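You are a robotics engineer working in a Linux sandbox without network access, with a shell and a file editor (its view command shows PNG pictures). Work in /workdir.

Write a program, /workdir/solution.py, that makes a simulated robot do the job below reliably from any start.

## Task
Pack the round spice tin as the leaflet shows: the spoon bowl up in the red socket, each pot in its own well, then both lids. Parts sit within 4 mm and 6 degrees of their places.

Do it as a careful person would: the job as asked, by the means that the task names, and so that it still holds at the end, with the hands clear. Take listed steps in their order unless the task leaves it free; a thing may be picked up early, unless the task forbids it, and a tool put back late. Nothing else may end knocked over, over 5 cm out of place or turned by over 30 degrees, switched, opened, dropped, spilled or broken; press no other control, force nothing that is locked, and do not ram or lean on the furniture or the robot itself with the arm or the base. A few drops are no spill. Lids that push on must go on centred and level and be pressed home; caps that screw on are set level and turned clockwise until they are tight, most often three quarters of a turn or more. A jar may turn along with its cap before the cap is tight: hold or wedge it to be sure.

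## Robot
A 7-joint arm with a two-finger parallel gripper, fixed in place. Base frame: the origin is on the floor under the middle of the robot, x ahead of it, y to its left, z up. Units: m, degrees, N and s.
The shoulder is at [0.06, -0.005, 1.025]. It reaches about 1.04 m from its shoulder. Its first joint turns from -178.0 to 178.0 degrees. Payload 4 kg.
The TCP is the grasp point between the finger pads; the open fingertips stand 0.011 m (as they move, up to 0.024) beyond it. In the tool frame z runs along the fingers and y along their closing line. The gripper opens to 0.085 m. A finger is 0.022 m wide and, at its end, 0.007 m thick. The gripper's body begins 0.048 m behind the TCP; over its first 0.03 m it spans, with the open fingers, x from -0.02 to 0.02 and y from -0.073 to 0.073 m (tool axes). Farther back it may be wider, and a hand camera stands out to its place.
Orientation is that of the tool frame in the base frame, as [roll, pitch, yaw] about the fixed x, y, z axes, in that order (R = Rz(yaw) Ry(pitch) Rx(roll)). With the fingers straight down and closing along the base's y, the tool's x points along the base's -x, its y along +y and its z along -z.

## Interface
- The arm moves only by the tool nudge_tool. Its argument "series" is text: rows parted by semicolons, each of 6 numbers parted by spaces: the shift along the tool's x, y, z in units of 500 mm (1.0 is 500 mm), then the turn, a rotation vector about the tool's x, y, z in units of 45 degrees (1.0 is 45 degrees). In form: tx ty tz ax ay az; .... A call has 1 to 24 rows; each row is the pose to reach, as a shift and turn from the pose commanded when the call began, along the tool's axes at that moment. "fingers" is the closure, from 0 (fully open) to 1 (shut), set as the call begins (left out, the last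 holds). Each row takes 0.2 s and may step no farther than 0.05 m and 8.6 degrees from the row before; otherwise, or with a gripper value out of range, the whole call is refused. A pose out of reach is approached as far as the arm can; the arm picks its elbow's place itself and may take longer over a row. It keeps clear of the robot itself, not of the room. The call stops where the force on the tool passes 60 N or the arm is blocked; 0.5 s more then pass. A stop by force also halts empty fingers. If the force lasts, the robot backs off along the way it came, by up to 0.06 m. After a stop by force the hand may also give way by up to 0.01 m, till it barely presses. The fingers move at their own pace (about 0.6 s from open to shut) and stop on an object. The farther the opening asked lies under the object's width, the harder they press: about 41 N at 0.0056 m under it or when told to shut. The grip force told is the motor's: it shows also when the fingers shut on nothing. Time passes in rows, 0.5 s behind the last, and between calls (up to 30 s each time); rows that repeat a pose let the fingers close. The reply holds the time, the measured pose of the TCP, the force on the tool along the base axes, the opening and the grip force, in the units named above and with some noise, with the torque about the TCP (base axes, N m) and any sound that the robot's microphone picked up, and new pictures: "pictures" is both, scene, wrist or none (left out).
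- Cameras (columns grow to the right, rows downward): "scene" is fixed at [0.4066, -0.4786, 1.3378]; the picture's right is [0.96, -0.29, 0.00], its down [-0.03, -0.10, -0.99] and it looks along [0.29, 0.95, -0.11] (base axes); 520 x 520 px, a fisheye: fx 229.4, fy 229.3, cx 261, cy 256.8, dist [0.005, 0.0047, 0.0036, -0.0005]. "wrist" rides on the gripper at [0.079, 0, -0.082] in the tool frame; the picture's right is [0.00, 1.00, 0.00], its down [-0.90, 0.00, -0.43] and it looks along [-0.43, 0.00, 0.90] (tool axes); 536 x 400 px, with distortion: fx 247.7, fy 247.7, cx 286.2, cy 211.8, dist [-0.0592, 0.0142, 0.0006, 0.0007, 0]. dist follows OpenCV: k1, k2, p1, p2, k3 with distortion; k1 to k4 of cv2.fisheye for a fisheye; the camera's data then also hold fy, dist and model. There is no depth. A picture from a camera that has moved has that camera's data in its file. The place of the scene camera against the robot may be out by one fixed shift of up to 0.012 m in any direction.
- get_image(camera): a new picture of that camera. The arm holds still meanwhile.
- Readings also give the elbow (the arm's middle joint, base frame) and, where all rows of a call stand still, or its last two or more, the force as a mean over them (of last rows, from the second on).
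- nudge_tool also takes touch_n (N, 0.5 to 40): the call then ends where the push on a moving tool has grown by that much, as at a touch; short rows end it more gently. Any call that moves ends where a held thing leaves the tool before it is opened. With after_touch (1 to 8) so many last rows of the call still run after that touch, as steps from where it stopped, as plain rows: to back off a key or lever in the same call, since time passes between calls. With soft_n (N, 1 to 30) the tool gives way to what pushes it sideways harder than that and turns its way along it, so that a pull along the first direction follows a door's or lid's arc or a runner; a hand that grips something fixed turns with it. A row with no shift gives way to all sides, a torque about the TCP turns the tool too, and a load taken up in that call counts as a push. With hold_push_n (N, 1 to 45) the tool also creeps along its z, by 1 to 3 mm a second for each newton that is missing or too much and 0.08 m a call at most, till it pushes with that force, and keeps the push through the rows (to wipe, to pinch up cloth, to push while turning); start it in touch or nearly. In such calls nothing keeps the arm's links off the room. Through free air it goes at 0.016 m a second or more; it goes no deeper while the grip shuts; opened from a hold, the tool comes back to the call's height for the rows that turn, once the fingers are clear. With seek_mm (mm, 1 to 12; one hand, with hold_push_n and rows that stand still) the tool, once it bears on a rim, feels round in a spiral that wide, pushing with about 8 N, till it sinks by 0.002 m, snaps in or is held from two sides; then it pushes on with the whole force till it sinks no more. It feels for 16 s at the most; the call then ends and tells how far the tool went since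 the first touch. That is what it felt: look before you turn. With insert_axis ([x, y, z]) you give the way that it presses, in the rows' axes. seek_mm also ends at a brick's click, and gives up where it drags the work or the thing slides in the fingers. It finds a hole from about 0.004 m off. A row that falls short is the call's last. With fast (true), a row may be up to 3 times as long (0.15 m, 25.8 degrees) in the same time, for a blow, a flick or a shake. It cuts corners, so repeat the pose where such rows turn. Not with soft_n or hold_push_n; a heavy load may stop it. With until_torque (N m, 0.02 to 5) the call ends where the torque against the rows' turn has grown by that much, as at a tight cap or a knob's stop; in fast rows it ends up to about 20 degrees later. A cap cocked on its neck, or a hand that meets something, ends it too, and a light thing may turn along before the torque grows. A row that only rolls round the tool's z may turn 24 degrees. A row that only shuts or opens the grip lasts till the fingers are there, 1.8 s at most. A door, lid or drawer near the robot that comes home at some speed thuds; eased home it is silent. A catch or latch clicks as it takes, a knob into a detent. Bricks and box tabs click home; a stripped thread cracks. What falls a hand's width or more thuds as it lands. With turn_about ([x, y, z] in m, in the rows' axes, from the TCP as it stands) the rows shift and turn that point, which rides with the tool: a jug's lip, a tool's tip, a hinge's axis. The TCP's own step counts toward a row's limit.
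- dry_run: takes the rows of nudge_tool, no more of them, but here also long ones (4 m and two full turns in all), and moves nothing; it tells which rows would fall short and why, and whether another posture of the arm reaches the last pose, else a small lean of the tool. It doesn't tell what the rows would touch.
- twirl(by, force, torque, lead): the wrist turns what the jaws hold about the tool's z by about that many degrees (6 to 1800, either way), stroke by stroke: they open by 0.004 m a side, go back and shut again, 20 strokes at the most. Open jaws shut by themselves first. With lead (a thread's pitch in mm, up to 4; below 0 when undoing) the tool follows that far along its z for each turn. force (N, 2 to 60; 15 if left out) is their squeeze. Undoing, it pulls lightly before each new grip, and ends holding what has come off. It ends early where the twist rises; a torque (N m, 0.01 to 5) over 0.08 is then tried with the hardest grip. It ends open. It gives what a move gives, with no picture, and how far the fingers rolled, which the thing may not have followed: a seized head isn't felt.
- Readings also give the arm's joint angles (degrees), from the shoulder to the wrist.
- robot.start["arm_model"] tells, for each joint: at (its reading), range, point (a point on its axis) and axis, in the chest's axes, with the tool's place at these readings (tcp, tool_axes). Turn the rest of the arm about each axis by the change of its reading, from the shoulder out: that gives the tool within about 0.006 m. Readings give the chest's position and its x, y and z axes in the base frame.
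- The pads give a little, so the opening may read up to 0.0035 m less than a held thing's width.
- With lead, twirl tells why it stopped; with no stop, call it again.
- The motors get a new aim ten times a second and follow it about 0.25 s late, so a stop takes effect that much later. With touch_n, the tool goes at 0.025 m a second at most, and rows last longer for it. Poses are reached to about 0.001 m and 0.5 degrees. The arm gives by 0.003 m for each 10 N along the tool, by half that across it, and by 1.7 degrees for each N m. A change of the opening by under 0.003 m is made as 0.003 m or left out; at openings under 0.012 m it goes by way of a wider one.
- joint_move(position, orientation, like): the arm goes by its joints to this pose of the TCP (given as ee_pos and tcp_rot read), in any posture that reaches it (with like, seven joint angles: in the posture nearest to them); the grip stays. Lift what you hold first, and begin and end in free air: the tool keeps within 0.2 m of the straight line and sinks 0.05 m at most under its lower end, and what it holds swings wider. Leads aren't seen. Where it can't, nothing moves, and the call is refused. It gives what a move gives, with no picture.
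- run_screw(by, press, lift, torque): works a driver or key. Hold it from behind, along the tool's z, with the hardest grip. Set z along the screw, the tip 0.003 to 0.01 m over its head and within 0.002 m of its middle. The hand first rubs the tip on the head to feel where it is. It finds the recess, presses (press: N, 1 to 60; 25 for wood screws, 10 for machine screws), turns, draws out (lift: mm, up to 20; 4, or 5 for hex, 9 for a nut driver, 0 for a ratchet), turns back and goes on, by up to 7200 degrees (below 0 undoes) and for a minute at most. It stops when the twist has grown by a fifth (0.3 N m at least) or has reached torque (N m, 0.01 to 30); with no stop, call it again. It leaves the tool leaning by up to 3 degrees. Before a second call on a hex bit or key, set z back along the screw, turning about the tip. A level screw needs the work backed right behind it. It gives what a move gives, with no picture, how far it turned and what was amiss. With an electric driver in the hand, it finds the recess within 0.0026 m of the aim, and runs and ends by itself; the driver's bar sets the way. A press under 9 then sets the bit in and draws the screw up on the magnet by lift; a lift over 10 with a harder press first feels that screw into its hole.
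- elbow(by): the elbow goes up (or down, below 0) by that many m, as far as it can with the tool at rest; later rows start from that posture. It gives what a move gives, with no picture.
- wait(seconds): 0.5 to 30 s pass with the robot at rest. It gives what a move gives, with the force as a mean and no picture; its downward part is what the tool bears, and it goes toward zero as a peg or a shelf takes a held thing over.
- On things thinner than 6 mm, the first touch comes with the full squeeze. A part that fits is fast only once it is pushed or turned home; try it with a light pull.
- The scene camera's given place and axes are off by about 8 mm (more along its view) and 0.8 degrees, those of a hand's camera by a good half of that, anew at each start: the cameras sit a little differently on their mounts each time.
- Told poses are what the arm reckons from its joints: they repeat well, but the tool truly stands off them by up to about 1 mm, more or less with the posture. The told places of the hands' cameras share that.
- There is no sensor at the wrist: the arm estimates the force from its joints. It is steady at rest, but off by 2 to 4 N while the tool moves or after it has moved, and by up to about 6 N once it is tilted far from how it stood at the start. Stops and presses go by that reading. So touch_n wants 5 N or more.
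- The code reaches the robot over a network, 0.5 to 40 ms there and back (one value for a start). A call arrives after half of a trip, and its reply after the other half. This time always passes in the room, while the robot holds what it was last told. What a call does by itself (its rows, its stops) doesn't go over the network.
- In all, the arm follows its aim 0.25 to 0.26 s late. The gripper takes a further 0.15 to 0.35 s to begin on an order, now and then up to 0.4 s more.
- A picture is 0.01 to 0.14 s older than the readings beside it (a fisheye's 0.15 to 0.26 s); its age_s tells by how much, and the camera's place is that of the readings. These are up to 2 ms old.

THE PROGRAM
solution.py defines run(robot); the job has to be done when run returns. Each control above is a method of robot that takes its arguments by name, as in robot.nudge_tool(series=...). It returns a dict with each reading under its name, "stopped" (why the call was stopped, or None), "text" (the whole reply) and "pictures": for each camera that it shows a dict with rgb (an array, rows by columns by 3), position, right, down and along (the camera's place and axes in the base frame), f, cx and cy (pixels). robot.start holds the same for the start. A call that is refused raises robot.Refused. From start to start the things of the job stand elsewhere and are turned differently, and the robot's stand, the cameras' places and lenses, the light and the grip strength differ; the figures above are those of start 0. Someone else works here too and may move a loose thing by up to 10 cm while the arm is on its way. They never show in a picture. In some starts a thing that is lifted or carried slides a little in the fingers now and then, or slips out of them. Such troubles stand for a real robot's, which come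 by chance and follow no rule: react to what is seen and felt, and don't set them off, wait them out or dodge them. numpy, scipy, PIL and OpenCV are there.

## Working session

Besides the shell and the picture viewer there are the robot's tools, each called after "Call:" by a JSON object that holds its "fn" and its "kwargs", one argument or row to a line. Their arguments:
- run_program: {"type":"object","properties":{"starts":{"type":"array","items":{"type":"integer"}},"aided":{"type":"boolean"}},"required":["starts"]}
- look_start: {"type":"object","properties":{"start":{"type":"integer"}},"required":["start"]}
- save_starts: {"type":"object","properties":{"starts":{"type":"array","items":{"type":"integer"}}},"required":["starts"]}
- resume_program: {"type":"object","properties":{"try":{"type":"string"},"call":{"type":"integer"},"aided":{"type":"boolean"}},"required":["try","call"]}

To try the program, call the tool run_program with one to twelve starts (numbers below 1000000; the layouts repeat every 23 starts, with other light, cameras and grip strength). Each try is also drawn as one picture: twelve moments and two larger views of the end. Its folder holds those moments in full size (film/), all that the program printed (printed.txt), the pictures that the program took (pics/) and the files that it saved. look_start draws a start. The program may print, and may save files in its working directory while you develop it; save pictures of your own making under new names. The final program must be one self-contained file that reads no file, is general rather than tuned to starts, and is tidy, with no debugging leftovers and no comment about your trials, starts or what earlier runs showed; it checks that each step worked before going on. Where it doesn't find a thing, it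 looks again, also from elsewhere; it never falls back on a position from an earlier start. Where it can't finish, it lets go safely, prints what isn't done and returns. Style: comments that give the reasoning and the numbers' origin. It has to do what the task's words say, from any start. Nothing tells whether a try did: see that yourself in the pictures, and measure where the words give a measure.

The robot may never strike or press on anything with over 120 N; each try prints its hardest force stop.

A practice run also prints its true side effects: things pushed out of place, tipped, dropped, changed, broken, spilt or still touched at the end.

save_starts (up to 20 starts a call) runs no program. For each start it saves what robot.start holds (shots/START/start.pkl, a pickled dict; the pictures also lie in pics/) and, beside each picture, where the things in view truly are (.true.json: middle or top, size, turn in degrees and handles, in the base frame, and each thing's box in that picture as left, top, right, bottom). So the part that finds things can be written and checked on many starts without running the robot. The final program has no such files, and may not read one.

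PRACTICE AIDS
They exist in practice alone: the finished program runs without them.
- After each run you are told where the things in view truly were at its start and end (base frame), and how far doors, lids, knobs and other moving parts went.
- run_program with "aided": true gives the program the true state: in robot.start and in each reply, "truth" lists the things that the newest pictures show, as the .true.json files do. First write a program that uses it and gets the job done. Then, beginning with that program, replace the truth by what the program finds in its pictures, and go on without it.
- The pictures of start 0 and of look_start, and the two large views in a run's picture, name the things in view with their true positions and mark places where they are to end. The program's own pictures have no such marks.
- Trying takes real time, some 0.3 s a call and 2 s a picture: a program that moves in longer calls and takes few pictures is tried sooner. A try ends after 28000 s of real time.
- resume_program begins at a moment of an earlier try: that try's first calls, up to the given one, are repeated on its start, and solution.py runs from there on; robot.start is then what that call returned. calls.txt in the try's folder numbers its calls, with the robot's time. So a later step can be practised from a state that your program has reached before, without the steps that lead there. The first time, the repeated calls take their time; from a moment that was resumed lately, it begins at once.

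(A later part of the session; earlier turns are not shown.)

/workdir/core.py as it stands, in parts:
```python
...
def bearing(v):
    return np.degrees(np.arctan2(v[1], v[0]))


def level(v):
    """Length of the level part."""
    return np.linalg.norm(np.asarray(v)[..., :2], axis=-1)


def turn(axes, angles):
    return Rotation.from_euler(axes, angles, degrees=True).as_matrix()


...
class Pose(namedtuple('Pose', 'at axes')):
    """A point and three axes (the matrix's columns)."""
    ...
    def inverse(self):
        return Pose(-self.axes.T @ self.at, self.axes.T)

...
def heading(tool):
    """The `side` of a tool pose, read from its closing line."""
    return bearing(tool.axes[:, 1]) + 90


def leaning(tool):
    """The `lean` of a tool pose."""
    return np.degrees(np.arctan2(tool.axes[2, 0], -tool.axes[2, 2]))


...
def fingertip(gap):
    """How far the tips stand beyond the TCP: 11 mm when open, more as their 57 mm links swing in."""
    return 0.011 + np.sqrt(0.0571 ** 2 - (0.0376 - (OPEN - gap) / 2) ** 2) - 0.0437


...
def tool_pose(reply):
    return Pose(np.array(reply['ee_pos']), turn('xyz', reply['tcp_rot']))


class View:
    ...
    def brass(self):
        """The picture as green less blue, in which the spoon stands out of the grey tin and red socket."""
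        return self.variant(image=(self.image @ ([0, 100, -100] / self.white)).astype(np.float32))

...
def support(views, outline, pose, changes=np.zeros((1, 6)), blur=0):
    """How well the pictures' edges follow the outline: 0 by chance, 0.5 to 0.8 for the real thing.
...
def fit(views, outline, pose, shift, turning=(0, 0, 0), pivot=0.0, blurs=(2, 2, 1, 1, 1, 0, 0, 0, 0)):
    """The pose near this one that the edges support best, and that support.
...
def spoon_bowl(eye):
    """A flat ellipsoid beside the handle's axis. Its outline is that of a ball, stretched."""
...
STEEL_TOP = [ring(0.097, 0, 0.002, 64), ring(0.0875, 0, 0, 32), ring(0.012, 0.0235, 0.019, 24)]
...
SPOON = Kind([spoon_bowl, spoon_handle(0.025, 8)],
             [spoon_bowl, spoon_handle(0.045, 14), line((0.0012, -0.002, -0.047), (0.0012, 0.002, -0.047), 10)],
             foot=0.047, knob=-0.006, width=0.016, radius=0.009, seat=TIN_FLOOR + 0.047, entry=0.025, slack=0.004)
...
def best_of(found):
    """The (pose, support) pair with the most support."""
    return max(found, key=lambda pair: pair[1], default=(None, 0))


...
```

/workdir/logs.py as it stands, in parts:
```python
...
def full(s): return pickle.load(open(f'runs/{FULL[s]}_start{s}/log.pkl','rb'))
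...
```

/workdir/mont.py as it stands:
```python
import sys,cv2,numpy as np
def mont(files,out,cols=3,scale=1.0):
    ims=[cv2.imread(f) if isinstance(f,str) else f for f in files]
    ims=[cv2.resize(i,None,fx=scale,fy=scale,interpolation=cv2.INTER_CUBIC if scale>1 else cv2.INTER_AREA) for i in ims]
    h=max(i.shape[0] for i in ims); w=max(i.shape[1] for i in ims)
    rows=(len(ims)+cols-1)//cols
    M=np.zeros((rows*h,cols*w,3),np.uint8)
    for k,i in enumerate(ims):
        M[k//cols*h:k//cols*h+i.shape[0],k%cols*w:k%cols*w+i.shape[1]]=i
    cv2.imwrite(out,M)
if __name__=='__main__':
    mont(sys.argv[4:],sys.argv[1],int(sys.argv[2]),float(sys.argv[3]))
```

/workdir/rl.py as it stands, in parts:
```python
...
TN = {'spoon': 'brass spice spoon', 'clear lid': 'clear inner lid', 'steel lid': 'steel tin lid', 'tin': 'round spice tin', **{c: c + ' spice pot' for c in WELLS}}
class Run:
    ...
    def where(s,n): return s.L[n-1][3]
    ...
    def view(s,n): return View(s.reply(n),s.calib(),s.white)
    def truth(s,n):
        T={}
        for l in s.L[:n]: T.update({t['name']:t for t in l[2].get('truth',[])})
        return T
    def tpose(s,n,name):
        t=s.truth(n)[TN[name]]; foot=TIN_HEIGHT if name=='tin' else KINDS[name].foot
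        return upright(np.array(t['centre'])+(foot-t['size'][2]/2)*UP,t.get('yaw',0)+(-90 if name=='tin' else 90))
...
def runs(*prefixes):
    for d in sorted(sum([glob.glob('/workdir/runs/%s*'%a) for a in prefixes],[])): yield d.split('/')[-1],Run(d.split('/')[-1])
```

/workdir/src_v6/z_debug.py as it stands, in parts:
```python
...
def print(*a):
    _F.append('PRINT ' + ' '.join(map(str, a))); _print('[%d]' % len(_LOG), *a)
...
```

Call:
{"fn": "run_program", "kwargs": {
  "starts": [50,51,52,53,56,57],
  "aided": true
}}

```text
start 50: the program ran to its end; ended at 515 s after 150 calls; force stops 0; side effects: none; picture: runs/033_start50/film.png
truly, at the start (base frame, m): round spice tin middle [0.668, 0.024, 0.832], turned -90.0 degrees; white spice pot middle [0.742, 0.179, 0.816], turned -90.0 degrees; yellow spice pot middle [0.568, -0.119, 0.816], turned 16.0 degrees; red spice pot middle [0.598, 0.256, 0.816], turned -90.0 degrees; green spice pot middle [0.594, 0.179, 0.816], turned -90.0 degrees; brown spice pot middle [0.738, 0.256, 0.816], turned -90.0 degrees; black spice pot middle [0.668, 0.174, 0.816], turned -90.0 degrees; orange spice pot middle [0.668, 0.251, 0.816], turned -90.0 degrees; brass spice spoon middle [0.718, -0.129, 0.822], turned -90.0 degrees; clear inner lid middle [0.668, 0.404, 0.798], turned -90.0 degrees; steel tin lid middle [0.644, -0.339, 0.807], turned -71.0 degrees; long blue board middle [0.668, 0.044, 0.784], turned -90.0 degrees; spice leaflet middle [0.88, 0.24, 0.913], turned -90.0 degrees
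truly, at the end (base frame, m): round spice tin middle [0.668, 0.024, 0.832], turned -90.0 degrees; white spice pot middle [0.742, 0.179, 0.816], turned -90.0 degrees; yellow spice pot middle [0.568, -0.119, 0.816], turned 16.0 degrees; red spice pot middle [0.598, 0.256, 0.816], turned -90.0 degrees; green spice pot middle [0.594, 0.179, 0.816], turned -90.0 degrees; brown spice pot middle [0.738, 0.256, 0.816], turned -90.0 degrees; black spice pot middle [0.668, 0.174, 0.816], turned -90.0 degrees; orange spice pot middle [0.668, 0.251, 0.816], turned -90.0 degrees; brass spice spoon middle [0.686, -0.082, 0.791], turned 120.0 degrees; clear inner lid middle [0.668, 0.404, 0.798], turned -90.0 degrees; steel tin lid middle [0.644, -0.339, 0.807], turned -71.0 degrees; spoon rest middle [0.718, -0.128, 0.8], turned -90.0 degrees; long blue board middle [0.668, 0.044, 0.784], turned -90.0 degrees; foil sachet middle [0.909, -0.041, 0.784], turned -99.0 degrees; teaspoon middle [0.895, -0.16, 0.787], turned -8.0 degrees; tear strip middle [0.949, -0.047, 0.784], turned -99.0 degrees
[29] RES 0 attempts 1 x 0.8 y -0.4 tilt 0 yaw 0 tin [0.668, 0.024]
[38] fell r 111 rest 55 z 2 90
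[50] spoon the fingers closed to 0.0 mm, not on its 6 mm
[64] spoon the fingers closed to 0.0 mm, not on its 6 mm
[78] spoon the fingers closed to 0.0 mm, not on its 6 mm
[92] spoon the fingers closed to 0.0 mm, not on its 6 mm
[106] spoon the fingers closed to 0.0 mm, not on its 6 mm
[120] spoon the fingers closed to 0.0 mm, not on its 6 mm
[134] spoon the fingers closed to 0.0 mm, not on its 6 mm
[148] spoon the fingers closed to 0.0 mm, not on its 6 mm
[150] RES 1 attempts 0 x -97.0 y 105.6 tilt 90 yaw -150 tin [0.668, 0.024]

start 51: the program ran to its end; ended at 541 s after 154 calls; force stops 0; side effects: none; picture: runs/033_start51/film.png
truly, at the start (base frame, m): round spice tin middle [0.618, 0.124, 0.832], turned -90.0 degrees; white spice pot middle [0.692, 0.279, 0.816], turned -90.0 degrees; yellow spice pot middle [0.538, -0.057, 0.816], turned -95.0 degrees; red spice pot middle [0.548, 0.356, 0.816], turned -90.0 degrees; green spice pot middle [0.519, 0.284, 0.816], turned -88.0 degrees; brown spice pot middle [0.688, 0.356, 0.816], turned -90.0 degrees; black spice pot middle [0.618, 0.274, 0.816], turned -90.0 degrees; orange spice pot middle [0.618, 0.351, 0.816], turned -90.0 degrees; brass spice spoon middle [0.668, -0.029, 0.822], turned -90.0 degrees; clear inner lid middle [0.618, 0.504, 0.798], turned -90.0 degrees; steel tin lid middle [0.599, -0.226, 0.807], turned -11.0 degrees; spoon rest middle [0.668, -0.028, 0.8], turned -90.0 degrees; long blue board middle [0.618, 0.144, 0.784], turned -90.0 degrees
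truly, at the end (base frame, m): round spice tin middle [0.606, 0.153, 0.832], turned -100.0 degrees; yellow spice pot middle [0.538, -0.057, 0.816], turned -95.0 degrees; red spice pot middle [0.548, 0.356, 0.816], turned -90.0 degrees; green spice pot middle [0.519, 0.284, 0.816], turned -88.0 degrees; brass spice spoon middle [0.612, 0.103, 0.804], turned 129.0 degrees; clear inner lid middle [0.618, 0.504, 0.798], turned -90.0 degrees; steel tin lid middle [0.599, -0.226, 0.807], turned -11.0 degrees; long blue board middle [0.618, 0.144, 0.784], turned -90.0 degrees; spoon rest middle [0.668, -0.028, 0.8], turned -90.0 degrees; foil sachet middle [0.859, 0.06, 0.784], turned -99.0 degrees; spice leaflet middle [0.83, 0.34, 0.913], turned -90.0 degrees; teaspoon middle [0.845, -0.06, 0.787], turned -8.0 degrees; sponge middle [0.83, -0.21, 0.796]; sugar bowl lid middle [1.005, -0.005, 0.856], turned -70.0 degrees; sugar bowl middle [1.005, -0.005, 0.812], turned -70.0 degrees
truly, parts that move: dial turns from 0 (shut) to 355 (open) degrees: 0 at the start, 0 to 0 on the way, 0 at the end
[29] RES 0 attempts 1 x 0.3 y 0.7 tilt 0 yaw 1 tin [0.618, 0.124]
[38] fell r 47 rest 116 z 15 73
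[55] spoon there was no room or reach for the hand
[69] spoon there was no room or reach for the hand
[83] spoon there was no room or reach for the hand
[97] spoon there was no room or reach for the hand
[111] spoon there was no room or reach for the hand
[125] spoon there was no room or reach for the hand
[139] spoon there was no room or reach for the hand
[153] spoon there was no room or reach for the hand
[154] RES 1 attempts 0 x -91.0 y 47.8 tilt 71 yaw -132 tin [0.606, 0.153]

start 52: the program ran to its end; ended at 493 s after 122 calls; force stops 0; side effects: none; picture: runs/033_start52/film.png
truly, at the start (base frame, m): round spice tin middle [0.668, 0.024, 0.832], turned -90.0 degrees; white spice pot middle [0.742, 0.179, 0.816], turned -90.0 degrees; yellow spice pot middle [0.769, -0.159, 0.816], turned -84.0 degrees; red spice pot middle [0.598, 0.256, 0.816], turned -90.0 degrees; green spice pot middle [0.594, 0.179, 0.816], turned -90.0 degrees; brown spice pot middle [0.738, 0.256, 0.816], turned -90.0 degrees; black spice pot middle [0.668, 0.174, 0.816], turned -90.0 degrees; orange spice pot middle [0.668, 0.251, 0.816], turned -90.0 degrees; brass spice spoon middle [0.718, -0.129, 0.822], turned -90.0 degrees; clear inner lid middle [0.668, 0.404, 0.798], turned -90.0 degrees; steel tin lid middle [0.67, -0.341, 0.807], turned -10.0 degrees; long blue board middle [0.668, 0.044, 0.784], turned -90.0 degrees; spoon rest middle [0.718, -0.128, 0.8], turned -90.0 degrees
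truly, at the end (base frame, m): round spice tin middle [0.681, 0.026, 0.832], turned -83.0 degrees; white spice pot middle [0.742, 0.179, 0.816], turned -90.0 degrees; yellow spice pot middle [0.769, -0.159, 0.816], turned -84.0 degrees; red spice pot middle [0.598, 0.256, 0.816], turned -90.0 degrees; green spice pot middle [0.594, 0.179, 0.816], turned -90.0 degrees; brown spice pot middle [0.738, 0.256, 0.816], turned -90.0 degrees; black spice pot middle [0.668, 0.174, 0.816], turned -90.0 degrees; orange spice pot middle [0.668, 0.251, 0.816], turned -90.0 degrees; brass spice spoon middle [0.607, 0.0, 0.811], turned 63.0 degrees; clear inner lid middle [0.668, 0.404, 0.798], turned -90.0 degrees; steel tin lid middle [0.67, -0.341, 0.807], turned -10.0 degrees; long blue board middle [0.668, 0.044, 0.784], turned -90.0 degrees; spoon rest middle [0.718, -0.128, 0.8], turned -90.0 degrees; spice leaflet middle [0.88, 0.24, 0.913], turned -90.0 degrees; sponge middle [0.88, -0.31, 0.796]
truly, parts that move: dial turns from 0 (shut) to 355 (open) degrees: 0 at the start, 0 to 0 on the way, 0 at the end
[20] spoon it slipped out of the fingers
[38] spoon there was no room or reach for the hand
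[56] spoon there was no room or reach for the hand
[70] spoon there was no room or reach for the hand
[83] spoon there was no room or reach for the hand
[97] spoon there was no room or reach for the hand
[110] spoon there was no room or reach for the hand
[121] spoon it was not where it had been seen
[122] RES 0 attempts 0 x -0.0 y 16.3 tilt 55 yaw 146 tin [0.681, 0.026]

start 53: the program ran to its end; ended at 641 s after 187 calls; force stops 0; side effects: none; picture: runs/033_start53/film.png
truly, at the start (base frame, m): round spice tin middle [0.668, 0.124, 0.832], turned -90.0 degrees; white spice pot middle [0.742, 0.279, 0.816], turned -90.0 degrees; yellow spice pot middle [0.568, -0.063, 0.816], turned -139.0 degrees; red spice pot middle [0.598, 0.356, 0.816], turned -90.0 degrees; green spice pot middle [0.594, 0.279, 0.816], turned -90.0 degrees; brown spice pot middle [0.738, 0.356, 0.816], turned -90.0 degrees; black spice pot middle [0.668, 0.274, 0.816], turned -90.0 degrees; orange spice pot middle [0.668, 0.351, 0.816], turned -90.0 degrees; clear inner lid middle [0.668, 0.504, 0.798], turned -90.0 degrees; steel tin lid middle [0.642, -0.231, 0.807], turned -22.0 degrees; long blue board middle [0.668, 0.144, 0.784], turned -90.0 degrees
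truly, at the end (base frame, m): round spice tin middle [0.668, 0.124, 0.832], turned -90.0 degrees; white spice pot middle [0.742, 0.279, 0.816], turned -90.0 degrees; yellow spice pot middle [0.568, -0.063, 0.816], turned -139.0 degrees; red spice pot middle [0.598, 0.356, 0.816], turned -90.0 degrees; green spice pot middle [0.594, 0.279, 0.816], turned -90.0 degrees; brown spice pot middle [0.738, 0.356, 0.816], turned -90.0 degrees; black spice pot middle [0.668, 0.274, 0.816], turned -90.0 degrees; orange spice pot middle [0.668, 0.351, 0.816], turned -90.0 degrees; brass spice spoon middle [0.778, 0.041, 0.791], turned -65.0 degrees; clear inner lid middle [0.668, 0.504, 0.798], turned -90.0 degrees; steel tin lid middle [0.642, -0.231, 0.807], turned -22.0 degrees; spoon rest middle [0.718, -0.028, 0.8], turned -91.0 degrees; foil sachet middle [0.909, 0.06, 0.784], turned -99.0 degrees; teaspoon middle [0.895, -0.06, 0.787], turned -8.0 degrees; long blue board middle [0.668, 0.144, 0.784], turned -90.0 degrees; tear strip middle [0.949, 0.053, 0.784], turned -99.0 degrees
[29] RES 0 attempts 1 x 0.4 y -1.1 tilt 0 yaw 1 tin [0.668, 0.124]
[39] fell r 158 rest 4 z 32 16
[62] RES 1 attempts 1 x -0.5 y -2.4 tilt 2 yaw -1 tin [0.668, 0.124]
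[71] fell r 111 rest 51 z 2 88
[89] spoon there was no room or reach for the hand
[103] spoon there was no room or reach for the hand
[117] spoon there was no room or reach for the hand
[131] spoon there was no room or reach for the hand
[145] spoon there was no room or reach for the hand
[159] spoon there was no room or reach for the hand
[172] spoon there was no room or reach for the hand
[186] spoon there was no room or reach for the hand
[187] RES 2 attempts 0 x -187.4 y 83.2 tilt 111 yaw 25 tin [0.668, 0.124]

start 56: the program ran to its end; ended at 841 s after 263 calls; force stops 0; side effects: none; picture: runs/033_start56/film.png
truly, at the start (base frame, m): round spice tin middle [0.568, 0.024, 0.832], turned -90.0 degrees; white spice pot middle [0.642, 0.179, 0.816], turned -90.0 degrees; yellow spice pot middle [0.48, -0.146, 0.816], turned -106.0 degrees; red spice pot middle [0.498, 0.256, 0.816], turned -90.0 degrees; green spice pot middle [0.494, 0.179, 0.816], turned -90.0 degrees; brown spice pot middle [0.638, 0.256, 0.816], turned -90.0 degrees; black spice pot middle [0.568, 0.174, 0.816], turned -90.0 degrees; orange spice pot middle [0.568, 0.251, 0.816], turned -90.0 degrees; brass spice spoon middle [0.618, -0.129, 0.822], turned -90.0 degrees; clear inner lid middle [0.54, 0.446, 0.798], turned 104.0 degrees; steel tin lid middle [0.586, -0.326, 0.807], turned 7.0 degrees; spoon rest middle [0.618, -0.128, 0.8], turned -90.0 degrees; long blue board middle [0.568, 0.044, 0.784], turned -90.0 degrees
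truly, at the end (base frame, m): round spice tin middle [0.567, 0.024, 0.832], turned -90.0 degrees; white spice pot middle [0.642, 0.179, 0.816], turned -90.0 degrees; yellow spice pot middle [0.48, -0.146, 0.816], turned -105.0 degrees; red spice pot middle [0.498, 0.256, 0.816], turned -90.0 degrees; green spice pot middle [0.494, 0.179, 0.816], turned -90.0 degrees; brown spice pot middle [0.638, 0.256, 0.816], turned -90.0 degrees; black spice pot middle [0.568, 0.174, 0.816], turned -90.0 degrees; orange spice pot middle [0.568, 0.251, 0.816], turned -90.0 degrees; brass spice spoon middle [0.491, 0.024, 0.822], turned 90.0 degrees; clear inner lid middle [0.54, 0.446, 0.798], turned 104.0 degrees; steel tin lid middle [0.586, -0.326, 0.807], turned 7.0 degrees; long blue board middle [0.568, 0.044, 0.784], turned -90.0 degrees; spoon rest middle [0.618, -0.13, 0.8], turned -92.0 degrees; spice leaflet middle [0.78, 0.24, 0.913], turned -90.0 degrees
truly, parts that move: kettle lid turns from 0 (shut) to 82 (open) degrees: -0 at the start, -0 to -0 on the way, -0 at the end; dial turns from 0 (shut) to 355 (open) degrees: 0 at the start, 0 to 0 on the way, 0 at the end
[29] RES 0 attempts 1 x 0.4 y -0.0 tilt 0 yaw -0 tin [0.568, 0.024]
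[38] fell r 130 rest 32 z 4 88
[56] spoon there was no room or reach for the hand
[74] laid [0.583, -0.326, 0.826] 90
[100] RES 1 attempts 3 x 1.4 y 0.4 tilt 0 yaw -180 tin [0.568, 0.024]
[109] fell r 146 rest 44 z 12 115
[130] laid [0.584, -0.325, 0.826] 90
[155] RES 2 attempts 2 x 1.6 y -0.9 tilt 3 yaw -178 tin [0.568, 0.024]
[165] fell r 160 rest 38 z 2 88
[183] spoon there was no room or reach for the hand
[206] laid [0.584, -0.325, 0.826] 90
[235] spoon the fingers closed to 0.0 mm, not on its 16 mm
[243] spoon the fingers closed to 0.0 mm, not on its 16 mm
[251] spoon the fingers closed to 0.0 mm, not on its 16 mm
[259] spoon the fingers closed to 0.0 mm, not on its 16 mm
[263] RES 3 attempts 7 x -1.0 y -0.5 tilt 0 yaw 180 tin [0.567, 0.024]

start 57: the program ran to its end; ended at 699 s after 197 calls; force stops 0; side effects: none; picture: runs/033_start57/film.png
truly, at the start (base frame, m): round spice tin middle [0.668, 0.124, 0.832], turned -90.0 degrees; white spice pot middle [0.742, 0.279, 0.816], turned -90.0 degrees; yellow spice pot middle [0.587, -0.005, 0.816], turned 111.0 degrees; red spice pot middle [0.598, 0.356, 0.816], turned -90.0 degrees; green spice pot middle [0.594, 0.279, 0.816], turned -90.0 degrees; brown spice pot middle [0.738, 0.356, 0.816], turned -90.0 degrees; black spice pot middle [0.668, 0.274, 0.816], turned -90.0 degrees; orange spice pot middle [0.668, 0.351, 0.816], turned -90.0 degrees; brass spice spoon middle [0.718, -0.029, 0.822], turned -90.0 degrees; clear inner lid middle [0.623, 0.541, 0.798], turned -52.0 degrees; steel tin lid middle [0.663, -0.274, 0.807], turned -148.0 degrees
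truly, at the end (base frame, m): round spice tin middle [0.656, 0.124, 0.832], turned -90.0 degrees; white spice pot middle [0.742, 0.279, 0.816], turned -90.0 degrees; yellow spice pot middle [0.587, -0.005, 0.816], turned 111.0 degrees; red spice pot middle [0.598, 0.356, 0.816], turned -90.0 degrees; green spice pot middle [0.594, 0.279, 0.816], turned -90.0 degrees; brown spice pot middle [0.738, 0.356, 0.816], turned -90.0 degrees; black spice pot middle [0.668, 0.274, 0.816], turned -90.0 degrees; orange spice pot middle [0.668, 0.351, 0.816], turned -90.0 degrees; brass spice spoon middle [0.625, 0.046, 0.804], turned -107.0 degrees; clear inner lid middle [0.623, 0.541, 0.798], turned -52.0 degrees; steel tin lid middle [0.663, -0.274, 0.807], turned -148.0 degrees; long blue board middle [0.668, 0.144, 0.784], turned -90.0 degrees; spoon rest middle [0.719, -0.028, 0.8], turned -91.0 degrees; foil sachet middle [0.909, 0.059, 0.784], turned -99.0 degrees; teaspoon middle [0.895, -0.06, 0.787], turned -8.0 degrees; spice leaflet middle [0.88, 0.34, 0.913], turned -90.0 degrees
truly, parts that move: dial turns from 0 (shut) to 355 (open) degrees: 0 at the start, 0 to 0 on the way, 0 at the end
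[29] RES 0 attempts 1 x 0.5 y -0.9 tilt 0 yaw 1 tin [0.668, 0.124]
[38] fell r 133 rest 61 z 2 88
[60] laid [0.661, -0.275, 0.826] 90
[116] spoon it leans in the socket
[128] RES 1 attempts 3 x 0.1 y -0.0 tilt 0 yaw 169 tin [0.656, 0.124]
[137] fell r 83 rest 120 z 15 103
[148] spoon there was no room or reach for the hand
[155] spoon there was no room or reach for the hand
[162] spoon there was no room or reach for the hand
[169] spoon there was no room or reach for the hand
[176] spoon there was no room or reach for the hand
[183] spoon there was no room or reach for the hand
[190] spoon there was no room or reach for the hand
[197] spoon there was no room or reach for the hand
[197] RES 2 attempts 0 x -47.2 y 77.0 tilt 103 yaw -17 tin [0.656, 0.124]
```

```bash
cd /workdir && cat > t52.py <<'EOF'
from rl import *
import sys
R=Run(sys.argv[1]); a,b=int(sys.argv[2]),int(sys.argv[3])
for n in range(a,b+1):
    w=R.where(n); r=R.L[n-1][2]
    if 'locate' in w: continue
    T=R.truth(n); tin=R.tpose(n,'tin'); t=T[TN['spoon']]; q=tin.inverse()(t['centre'])*1000; tl=tool_pose(r); p=tin.inverse()(tl((0,0,fingertip(r['finger_gap']))))*1000
    print(n,w[-28:],'gap %.1f'%(1000*r['finger_gap']),'tip',np.round(p-(78,0,0),1),'lean %.0f'%leaning(tl),'spoon',np.round(q-(78,0,0),1),t['tilt'],t['yaw'],'tin',T[TN['tin']]['centre'][:2],'F',r['force'])
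EOF
python t52.py 033_start56 222 243; sed -n '/^222 /,/^236 /p' runs/033_start56/full.txt | grep -v "^[0-9]" | grep -v "tin"; python t52.py 033_start57 76 98;  sed -n '/^76 /,/^98 /p' runs/033_start57/full.txt | grep -v "^[0-9]" | grep -v "tin"
```

```text
222 _until>place>line_up>move gap 15.5 tip [-6.4 -0.  59.7] lean -10 spoon [-0.  -0.  50.3] 3 90.0 tin [0.568, 0.024] F [0.2, 0.7, 2.0]
223 _until>place>move gap 15.5 tip [-7.8  0.3 59. ] lean -15 spoon [-1.  -0.  51.3] 2 90.0 tin [0.568, 0.024] F [-0.3, 0.2, 1.0]
224 _until>place>feel gap 15.5 tip [ -5.8  -0.4 -12.4] lean -15 spoon [  1.   -1.  -20.7] 3 90.0 tin [0.568, 0.024] F [0.1, 2.0, 0.0]
225 _until>place>move gap 15.5 tip [ -5.8  -0.4 -12.4] lean -15 spoon [  1.   -1.  -20.7] 3 90.0 tin [0.568, 0.024] F [0.1, 2.0, 0.0]
226 _until>place>move gap 15.5 tip [ -4.6   0.4 -15.7] lean -16 spoon [  3.   -0.  -23.7] 4 90.0 tin [0.568, 0.024] F [-0.8, 0.2, 1.9]
227 _until>place>feel gap 15.5 tip [ -6.5  -0.1 -43.7] lean -16 spoon [ -0.   -0.  -51.7] 2 90.0 tin [0.568, 0.024] F [0.2, -1.3, 2.1]
228 _until>place>let_go>fingers gap 23.2 tip [ -7.   -0.3 -42.9] lean -16 spoon [  3.   -0.  -52.7] 6 90.0 tin [0.568, 0.024] F [0.5, -0.9, 2.1]
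229 until>place>let_go>lift>move gap 23.2 tip [-6.7 -0.4 25.5] lean -16 spoon [  3.   -0.  -52.7] 6 90.0 tin [0.568, 0.024] F [1.3, 0.9, 1.8]
231 _until>settle_spoon>move gap 85.3 tip [-9.3 -0.  37.6] lean -10 spoon [  3.   -0.  -52.7] 6 90.0 tin [0.568, 0.024] F [-0.7, 0.4, 1.2]
232 _until>settle_spoon>move gap 23.2 tip [-0.5 -0.5 24.7] lean -10 spoon [  3.   -0.  -52.7] 6 90.0 tin [0.568, 0.024] F [-0.3, 1.3, 0.3]
233 _until>settle_spoon>move gap 23.2 tip [ -0.2   0.1 -23.1] lean -10 spoon [ -1.   -0.  -52.7] 1 90.0 tin [0.568, 0.024] F [-0.4, 0.0, 1.8]
234 _until>settle_spoon>feel gap 23.2 tip [ -0.2   0.2 -23.1] lean -10 spoon [  4.   -0.  -52.7] 7 90.0 tin [0.568, 0.024] F [-0.9, 0.5, 2.6]
235 il>settle_spoon>grip>fingers gap 0.0 tip [ -0.5   0.1 -23.4] lean -10 spoon [  4.   -0.  -52.7] 8 90.0 tin [0.568, 0.024] F [0.0, -0.2, 0.3]
236 _until>recover>fingers gap 22.9 tip [ -0.5   0.1 -23.2] lean -10 spoon [  4.   -0.  -52.7] 9 90.0 tin [0.568, 0.024] F [0.0, -1.4, 0.3]
237 _until>recover>lift>move gap 22.9 tip [-0.6  0.7 24. ] lean -10 spoon [  4.   -0.  -52.7] 10 90.0 tin [0.568, 0.024] F [0.8, 0.2, 0.4]
239 _until>settle_spoon>move gap 85.3 tip [-8.8  0.5 37.3] lean -10 spoon [  4.   -0.  -52.7] 10 90.0 tin [0.568, 0.024] F [0.0, 0.6, 1.0]
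240 _until>settle_spoon>move gap 22.9 tip [ 0.8  0.6 24.1] lean -10 spoon [  4.   -0.  -52.7] 10 90.0 tin [0.568, 0.024] F [1.2, 0.8, -0.2]
241 _until>settle_spoon>move gap 22.9 tip [  1.    0.  -22.6] lean -10 spoon [  4.   -0.  -52.7] 11 90.0 tin [0.568, 0.024] F [-0.6, 1.1, 1.7]
242 _until>settle_spoon>feel gap 22.9 tip [  0.7  -0.1 -23.3] lean -10 spoon [  5.   -0.  -52.7] 12 90.0 tin [0.568, 0.024] F [-1.0, 0.3, 2.7]
243 il>settle_spoon>grip>fingers gap 0.0 tip [  0.5   0.2 -23.4] lean -10 spoon [  4.   -0.  -52.7] 12 90.0 tin [0.568, 0.024] F [0.0, 1.3, 1.8]
   follow_load spoon True [1.9 0.3 0.6] tilt 5/3
   follow_load spoon True [ 1.9 -0.7  0.5] tilt 1/3
PRINT spoon the fingers closed to 0.0 mm, not on its 16 mm
76 _until>place>line_up>move gap 14.8 tip [-37.6 400.3  60.1] lean 0 spoon [-34.  400.   50.3] 13 91.0 tin [0.668, 0.124] F [-0.2, -0.3, 1.3]
77 _until>place>line_up>move gap 14.8 tip [-5.5  0.5 59.6] lean -10 spoon [ 0.  -0.  50.3] 3 90.0 tin [0.668, 0.124] F [-0.1, 0.6, 1.1]
78 _until>place>move gap 14.8 tip [-6.   0.6 60.3] lean -15 spoon [ 1.  -0.  51.3] 2 90.0 tin [0.668, 0.124] F [-1.4, 1.2, -0.3]
79 _until>place>feel gap 14.8 tip [ -4.3   0.2 -12.1] lean -15 spoon [  2.   -0.  -20.7] 2 90.0 tin [0.668, 0.124] F [0.3, 0.5, 0.5]
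80 _until>place>move gap 14.8 tip [ -4.4   0.1 -12. ] lean -15 spoon [  2.   -0.  -20.7] 2 90.0 tin [0.668, 0.124] F [-0.2, 1.7, 0.0]
81 _until>place>move gap 14.8 tip [ -4.    0.4 -14.9] lean -16 spoon [  3.   -0.  -23.7] 3 90.0 tin [0.668, 0.124] F [-1.2, 0.9, 0.7]
82 _until>place>feel gap 14.8 tip [ -6.2   0.1 -43.3] lean -16 spoon [  1.   -0.  -51.7] 3 90.0 tin [0.668, 0.124] F [0.4, 1.2, -0.1]
83 _until>place>let_go>fingers gap 23.1 tip [ -6.3   0.1 -42.9] lean -16 spoon [ -2.   -0.  -52.7] 8 90.0 tin [0.668, 0.124] F [0.5, 1.3, 1.0]
84 until>place>let_go>lift>move gap 23.1 tip [-6.2  1.  26.6] lean -16 spoon [ -2.   -0.  -52.7] 8 90.0 tin [0.668, 0.124] F [-0.2, 0.3, -0.7]
86 _until>settle_spoon>move gap 85.2 tip [-7.3  0.2 37.3] lean -10 spoon [ -2.   -0.  -52.7] 8 90.0 tin [0.668, 0.124] F [0.0, 1.6, 0.8]
87 _until>settle_spoon>move gap 22.8 tip [-6.4 -0.1 23.6] lean -10 spoon [ -2.   -0.  -52.7] 8 90.0 tin [0.668, 0.124] F [0.0, 1.1, 1.0]
88 _until>settle_spoon>move gap 22.8 tip [ -5.1   1.3 -22.9] lean -10 spoon [ -2.   -0.  -52.7] 8 90.0 tin [0.668, 0.124] F [-0.9, 1.3, 1.2]
89 _until>settle_spoon>feel gap 22.8 tip [ -5.1   0.4 -43.4] lean -10 spoon [ -2.   -0.  -52.7] 8 90.0 tin [0.668, 0.124] F [-0.1, 0.4, 0.6]
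90 il>settle_spoon>grip>fingers gap 14.8 tip [ -5.7   0.9 -43.4] lean -10 spoon [ -2.   -0.  -52.7] 8 87.0 tin [0.668, 0.124] F [0.0, 1.1, 0.2]
91 _until>settle_spoon>move gap 14.8 tip [ -3.6   2.1 -41.8] lean -10 spoon [ -0.    1.4 -50.7] 6 87.0 tin [0.664, 0.125] F [2.3, -0.2, 0.6]
92 _until>settle_spoon>move gap 14.8 tip [ -4.1   1.3 -41.8] lean -10 spoon [ -1.    0.3 -50.7] 6 87.0 tin [0.664, 0.124] F [-1.0, 2.2, 0.5]
93 _until>settle_spoon>fingers gap 22.8 tip [ -5.1   1.2 -41.3] lean -10 spoon [ -2.   -0.  -52.7] 7 84.0 tin [0.664, 0.124] F [-0.3, 0.7, 0.4]
96 _until>settle_spoon>move gap 85.2 tip [-7.8  0.2 36.8] lean -10 spoon [ -2.   -0.  -52.7] 7 84.0 tin [0.664, 0.124] F [-0.5, 0.2, 1.0]
97 _until>settle_spoon>move gap 22.8 tip [-5.6 -0.1 24. ] lean -10 spoon [ -2.   -0.  -52.7] 7 84.0 tin [0.664, 0.124] F [-1.1, 1.0, 1.5]
98 _until>settle_spoon>move gap 22.8 tip [ -4.8   0.7 -24.3] lean -10 spoon [ -2.   -0.  -52.7] 7 84.0 tin [0.664, 0.124] F [0.6, 0.3, 1.2]
   follow_load spoon True [ 0.9 -0.7 -0.2] tilt 5/3
   follow_load spoon True [ 1.4 -0.5  0.2] tilt 1/2
```

```bash
cd /workdir && cat > t53.py <<'EOF'
from rl import *
import re
def bowl0(eye):
    p,w=spoon_bowl(eye+np.array([-0.0015,0,0])); return p+np.array([0.0015,0,0]),w
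for nm,R in runs('030','032','033'):
    txt=open(R.dir+'/full.txt').read().split('\n'); last=None; laid=False
    for l in txt:
        m=re.match(r'(\d+) ',l)
        if m: last=int(m.group(1))
        if 'PRINT laid' in l and l.endswith(' 90'): laid=True
        if laid and l.startswith('   confirm spoon'):
            laid=False
            ns=[m for m in R.pics if m<=last][-4:]; vs=[R.view(n).brass() for n in ns]; T=R.truth(last); t=T[TN['spoon']]; c=np.array(t['centre'])
            best=[]
            for side in range(0,360,5):
                A=turn('zyz',(180,90,side)); p=Pose(c+A@np.array([0,0,0.018]),A); best.append((p,support(vs,SPOON.held,p,blur=1)[0]))
            p=fit(vs,SPOON.held,best_of(best)[0],0.0015,(4,0,0),-0.02)[0]
            b,sb=fit(vs,[bowl0],p,0.0015); h,sh=fit(vs,SPOON.held[1:],p,0.0015)
            lid=fit([R.view(n) for n in ns],STEEL_TOP,R.tpose(last,'steel lid'),0.002)[0]
            print(nm,last,l[22:60],'yaw',t['yaw'],'side %.0f'%bearing(p.axes[:,2]),'size',t['size'],'centre-lid %.1f'%(1000*(c[2]-R.tpose(last,'steel lid').at[2])),'bowl %.1f (%.2f) handle %.1f (%.2f)'%(1000*(b.at[2]-lid.at[2]),sb,1000*(h.at[2]-lid.at[2]),sh), 'dz %.1f'%(1000*(h.inverse()@b).at[2]))
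EOF
python t53.py; grep -h -A14 '"brass spice spoon"' shots/0/pics/*wrist*.true.json shots/0/*.true.json 2>/dev/null | tr -d ' \n' | head -c 600
```

```text
030_start17 71 [-0.4  0.3 -1.3] tilt 91/90 yaw -91.0 side 180 size [0.016, 0.005, 0.058] centre-lid 27.5 bowl 24.7 (0.60) handle 27.3 (0.70) dz -0.8
030_start17 129 [0.1 0.1 1.1] tilt 87/90 yaw 90.0 side -179 size [0.016, 0.005, 0.058] centre-lid 26.5 bowl 27.7 (0.66) handle 27.5 (0.69) dz -0.4
030_start44 79 [ 0.  -0.1  1.7] tilt 87/90 yaw 60.0 side 150 size [0.016, 0.005, 0.058] centre-lid 26.5 bowl 28.4 (0.72) handle 28.2 (0.72) dz -0.6
030_start44 138 [-0.3  0.6  1.6] tilt 87/90 yaw 60.0 side 150 size [0.016, 0.005, 0.058] centre-lid 26.5 bowl 28.4 (0.73) handle 28.3 (0.72) dz -0.6
030_start48 73 [-0.5  0.2 -1.6] tilt 90/90 yaw -51.0 side -141 size [0.016, 0.005, 0.058] centre-lid 27.5 bowl 24.6 (0.63) handle 26.8 (0.71) dz -0.4
030_start48 155 [-0.8  0.5 -1.4] tilt 91/90 yaw -50.0 side -140 size [0.016, 0.005, 0.058] centre-lid 27.5 bowl 24.6 (0.63) handle 27.0 (0.71) dz -0.4
030_start48 212 [-0.2  0.3 -1.2] tilt 90/90 yaw -50.0 side -140 size [0.016, 0.005, 0.058] centre-lid 27.5 bowl 24.7 (0.63) handle 27.0 (0.71) dz -0.4
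032_start51 183 [0.2 0.1 0.9] tilt 88/90 yaw 101.0 side -169 size [0.016, 0.005, 0.058] centre-lid 26.5 bowl 27.5 (0.75) handle 27.2 (0.72) dz 0.1
032_start53 70 [-1.2 -0.3 -1.4] tilt 91/90 yaw -90.0 side 180 size [0.016, 0.005, 0.058] centre-lid 27.5 bowl 25.8 (0.61) handle 28.2 (0.71) dz -0.8
032_start54 113 [-0.1  0.3 -0.4] tilt 91/90 yaw -80.0 side -170 size [0.016, 0.005, 0.058] centre-lid 27.5 bowl 24.4 (0.67) handle 27.1 (0.71) dz -0.1
032_start55 70 [-0.4 -0.5  0.8] tilt 87/90 yaw 110.0 side -160 size [0.016, 0.005, 0.058] centre-lid 26.5 bowl 27.6 (0.69) handle 27.2 (0.71) dz 0.1
032_start55 146 [ 0.1 -0.1  0.8] tilt 88/90 yaw 110.0 side -160 size [0.016, 0.005, 0.058] centre-lid 26.5 bowl 27.8 (0.71) handle 27.3 (0.70) dz -0.1
032_start55 216 [-0.2  0.4  0.7] tilt 87/90 yaw 110.0 side -160 size [0.016, 0.005, 0.058] centre-lid 26.5 bowl 27.8 (0.69) handle 27.2 (0.70) dz 0.0
033_start56 85 [ 0.  -0.1  1.5] tilt 87/90 yaw 91.0 side -179 size [0.016, 0.005, 0.058] centre-lid 26.5 bowl 27.4 (0.66) handle 27.1 (0.68) dz 0.0
033_start56 140 [0.2 0.3 1.5] tilt 87/90 yaw 90.0 side -180 size [0.016, 0.005, 0.058] centre-lid 26.5 bowl 27.5 (0.66) handle 27.0 (0.68) dz -0.0
033_start56 216 [-0.6  0.2  1.8] tilt 87/90 yaw 90.0 side -180 size [0.016, 0.005, 0.058] centre-lid 26.5 bowl 27.4 (0.65) handle 27.0 (0.68) dz -0.0
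033_start57 71 [-1.2 -0.9  1.6] tilt 87/90 yaw 90.0 side -180 size [0.016, 0.005, 0.058] centre-lid 26.5 bowl 28.5 (0.71) handle 28.4 (0.69) dz -0.6
{"time_s":0.0,"things":[{"name":"roundspicetin","centre":[0.568,0.124,0.832],"size":[0.192,0.192,0.086],"yaw":-90.0,"tilt":0,"foot_top_z":[0.789,0.875],"box":[174,182,301,307]},{"name":"whitespicepot","centre":[0.642,0.279,0.816],"size":[0.051,0.051,0.055],"yaw":-90.0,"tilt":0,"foot_top_z":[0.789,0.844],"box":[315,255,346,288]},{"name":"yellowspicepot","centre":[0.518,-0.028,0.816],"size":[0.051,0.051,0.055],"yaw":-90.0,"tilt":0,"foot_top_z":[0.789,0.844],"box":[132,196,171,231]},{"name":"redspicepot","centre":[0.47,0.366,0.816],"size":[0.051,0.051,0.055],"yaw":100.0,"tilt":0,"foot_top_z":[0.7
```

```bash
cd /workdir && cat > t54.py <<'EOF'
from rl import *
import sys,re
R=Run(sys.argv[1]); a,b=int(sys.argv[2]),int(sys.argv[3]); last=0
for l in open(R.dir+'/full.txt').read().split('\n'):
    m=re.match(r'(\d+) ',l)
    if m: last=int(m.group(1))
    if a<=last<=b:
        if 'find_fallen' in l or 'plan_grasp' in l: print(l)
        if m and ('make_room>feel' in l or 'wipe' in l or 'pick>feel' in l or 'grip>' in l):
            T=R.truth(last); t=T[TN['spoon']]; r=R.L[last-1][2]; tl=tool_pose(r)
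            print(last,R.where(last)[-12:],'tip',np.round(tl((0,0,fingertip(r['finger_gap'])))*1000),'head %.0f lean %.0f'%(heading(tl),leaning(tl)),'spoon',t['centre'],t['tilt'],t['yaw'],'r %.0f'%(1000*level(np.array(t['centre'])-T[TN['tin']]['centre'])),r['force'],(r['stopped'] or '')[:30])
EOF
python t54.py 033_start53 72 160; python t54.py 033_start50 40 64;  python t54.py 033_start51 40 83; python t54.py 033_start52 21 70
```

```text
   find_fallen spoon [-0.3 -1.6  1.1] tilt 85/88
   find_fallen spoon [-0.2 -1.5  1. ] tilt 86/88
   plan_grasp None
86 ke_room>feel tip [707.  18. 793.] head -80 lean -15 spoon [0.709, 0.02, 0.791] 88 -91.0 r 112 [-0.1, 1.6, 0.4] stopped in row 13: the force o
87 ke_room>wipe tip [746.  21. 792.] head -80 lean -15 spoon [0.709, 0.02, 0.791] 88 -91.0 r 112 [-5.3, 0.7, 8.2] 
   find_fallen spoon [-0.2 -1.1  0.5] tilt 86/88
   plan_grasp None
100 ke_room>feel tip [740.  24. 794.] head 80 lean 30 spoon [0.742, 0.025, 0.791] 88 -90.0 r 124 [-0.7, 0.6, -1.5] stopped in row 12: the force o
101 ke_room>wipe tip [778.  27. 794.] head 80 lean 30 spoon [0.742, 0.025, 0.791] 88 -90.0 r 124 [-7.0, -1.0, 8.7] 
   find_fallen spoon [-0.3 -1.4  0.8] tilt 85/88
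   plan_grasp None
114 ke_room>feel tip [733.  17. 793.] head 80 lean 15 spoon [0.755, 0.028, 0.791] 88 -68.0 r 130 [-0.8, -0.3, 0.7] stopped in row 13: the force o
115 ke_room>wipe tip [770.  19. 791.] head 80 lean 15 spoon [0.755, 0.028, 0.791] 88 -68.0 r 130 [-6.7, -1.5, 6.2] 
   find_fallen spoon [-0.6 -1.5  0.7] tilt 86/88
   plan_grasp None
128 ke_room>feel tip [736.  20. 793.] head 80 lean 15 spoon [0.759, 0.03, 0.791] 88 -68.0 r 131 [-0.9, 0.1, 1.4] stopped in row 12: the force o
129 ke_room>wipe tip [775.  22. 791.] head 80 lean 15 spoon [0.759, 0.03, 0.791] 88 -68.0 r 131 [-8.3, -2.2, 8.3] 
   find_fallen spoon [-0.6 -1.6  0.5] tilt 86/88
   plan_grasp None
142 ke_room>feel tip [741.  21. 794.] head 80 lean 30 spoon [0.763, 0.032, 0.791] 88 -68.0 r 132 [-0.5, -0.5, -0.3] stopped in row 12: the force o
143 ke_room>wipe tip [778.  16. 794.] head 80 lean 30 spoon [0.763, 0.032, 0.791] 88 -68.0 r 132 [-9.5, -1.4, 9.6] 
   find_fallen spoon [-0.1 -1.7  1.8] tilt 87/90
   plan_grasp None
156 ke_room>feel tip [745.  23. 794.] head 80 lean 30 spoon [0.767, 0.034, 0.79] 90 -68.0 r 134 [0.6, -1.2, 1.0] stopped in row 13: the force o
157 ke_room>wipe tip [782.  18. 794.] head 80 lean 30 spoon [0.767, 0.034, 0.79] 90 -68.0 r 134 [-8.9, 0.9, 9.2] 
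   find_fallen spoon [-0.8  0.3 -0.4] tilt 90/90
   plan_grasp spoon lean 120 twist 43 gap 0.028
49 il>pick>feel tip [663. -99. 794.] head 33 lean 30 spoon [0.684, -0.086, 0.791] 90 123.0 r 111 [-1.0, 0.2, 1.5] stopped in row 13: the force o
50 grip>fingers tip [663. -99. 794.] head 33 lean 30 spoon [0.684, -0.085, 0.791] 90 123.0 r 110 [-1.0, -0.8, 2.1] 
   find_fallen spoon [-0.3  0.2 -0.1] tilt 90/90
   plan_grasp spoon lean 120 twist 42 gap 0.028
63 il>pick>feel tip [663. -98. 794.] head 32 lean 30 spoon [0.684, -0.085, 0.791] 90 123.0 r 110 [-2.6, -1.4, 2.7] stopped in row 13: the force o
64 grip>fingers tip [664. -98. 794.] head 32 lean 29 spoon [0.684, -0.084, 0.791] 90 123.0 r 109 [-1.4, -0.1, 3.3] 
   find_fallen spoon [ 0.2  1.5 -2.2] tilt 74/73
   find_fallen spoon [-0.1  1.3 -1.4] tilt 74/73
   plan_grasp None
52 ke_room>feel tip [609.  62. 804.] head 80 lean -15 spoon [0.623, 0.078, 0.804] 73 142.0 r 46 [-0.2, -0.4, 1.7] stopped in row 11: the force o
53 ke_room>wipe tip [604.  74. 798.] head 80 lean -15 spoon [0.623, 0.081, 0.804] 73 137.0 r 47 [0.8, -5.5, 7.3] 
   find_fallen spoon [ 0.2  1.2 -1.8] tilt 74/73
   plan_grasp None
66 ke_room>feel tip [607.  67. 804.] head 80 lean -15 spoon [0.622, 0.082, 0.804] 73 136.0 r 47 [0.1, 0.3, 1.7] stopped in row 11: the force o
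67 ke_room>wipe tip [602.  78. 798.] head 80 lean -15 spoon [0.622, 0.084, 0.804] 73 134.0 r 48 [2.8, -7.3, 8.2] 
   find_fallen spoon [ 0.7  1.  -1.8] tilt 74/73
   plan_grasp None
80 ke_room>feel tip [602.  73. 803.] head 80 lean -15 spoon [0.619, 0.087, 0.804] 72 131.0 r 48 [-0.6, -0.8, 3.7] stopped in row 11: the force o
81 ke_room>wipe tip [599.  83. 798.] head 80 lean -15 spoon [0.62, 0.087, 0.804] 73 131.0 r 49 [1.4, -7.5, 7.5] 
   find_fallen spoon [ 3.  -0.9  0. ] tilt 119/57
   find_fallen spoon [ -0.2   1.2 -14.1] tilt 66/57
   plan_grasp None
35 ke_room>feel tip [612.  -8. 801.] head 20 lean -15 spoon [0.594, 0.005, 0.81] 57 18.0 r 76 [-0.9, 0.6, 1.4] stopped in row 15: the force o
36 ke_room>wipe tip [624.  -9. 796.] head 20 lean -16 spoon [0.594, 0.005, 0.81] 57 18.0 r 76 [-9.1, 0.1, 12.1] 
   find_fallen spoon [ 2.8 -0.7 10.8] tilt 50/56
   find_fallen spoon [  2.8  -1.3 -22.1] tilt 130/56
   plan_grasp None
53 ke_room>feel tip [609. -11. 801.] head 20 lean -15 spoon [0.593, 0.005, 0.81] 56 45.0 r 77 [-0.4, 2.9, 0.1] stopped in row 14: the force o
54 ke_room>wipe tip [624. -15. 796.] head 20 lean -15 spoon [0.593, 0.005, 0.81] 56 45.0 r 82 [-5.6, 4.0, 7.6] 
   find_fallen spoon [ 1.7 -0.2  1.9] tilt 52/56
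   plan_grasp None
67 ke_room>feel tip [615. -11. 802.] head 40 lean -15 spoon [0.599, 0.002, 0.81] 56 46.0 r 77 [0.3, 1.5, 1.3] stopped in row 11: the force o
68 ke_room>wipe tip [628. -13. 796.] head 40 lean -16 spoon [0.599, 0.002, 0.81] 56 46.0 r 80 [-8.7, 0.9, 9.7] 
```

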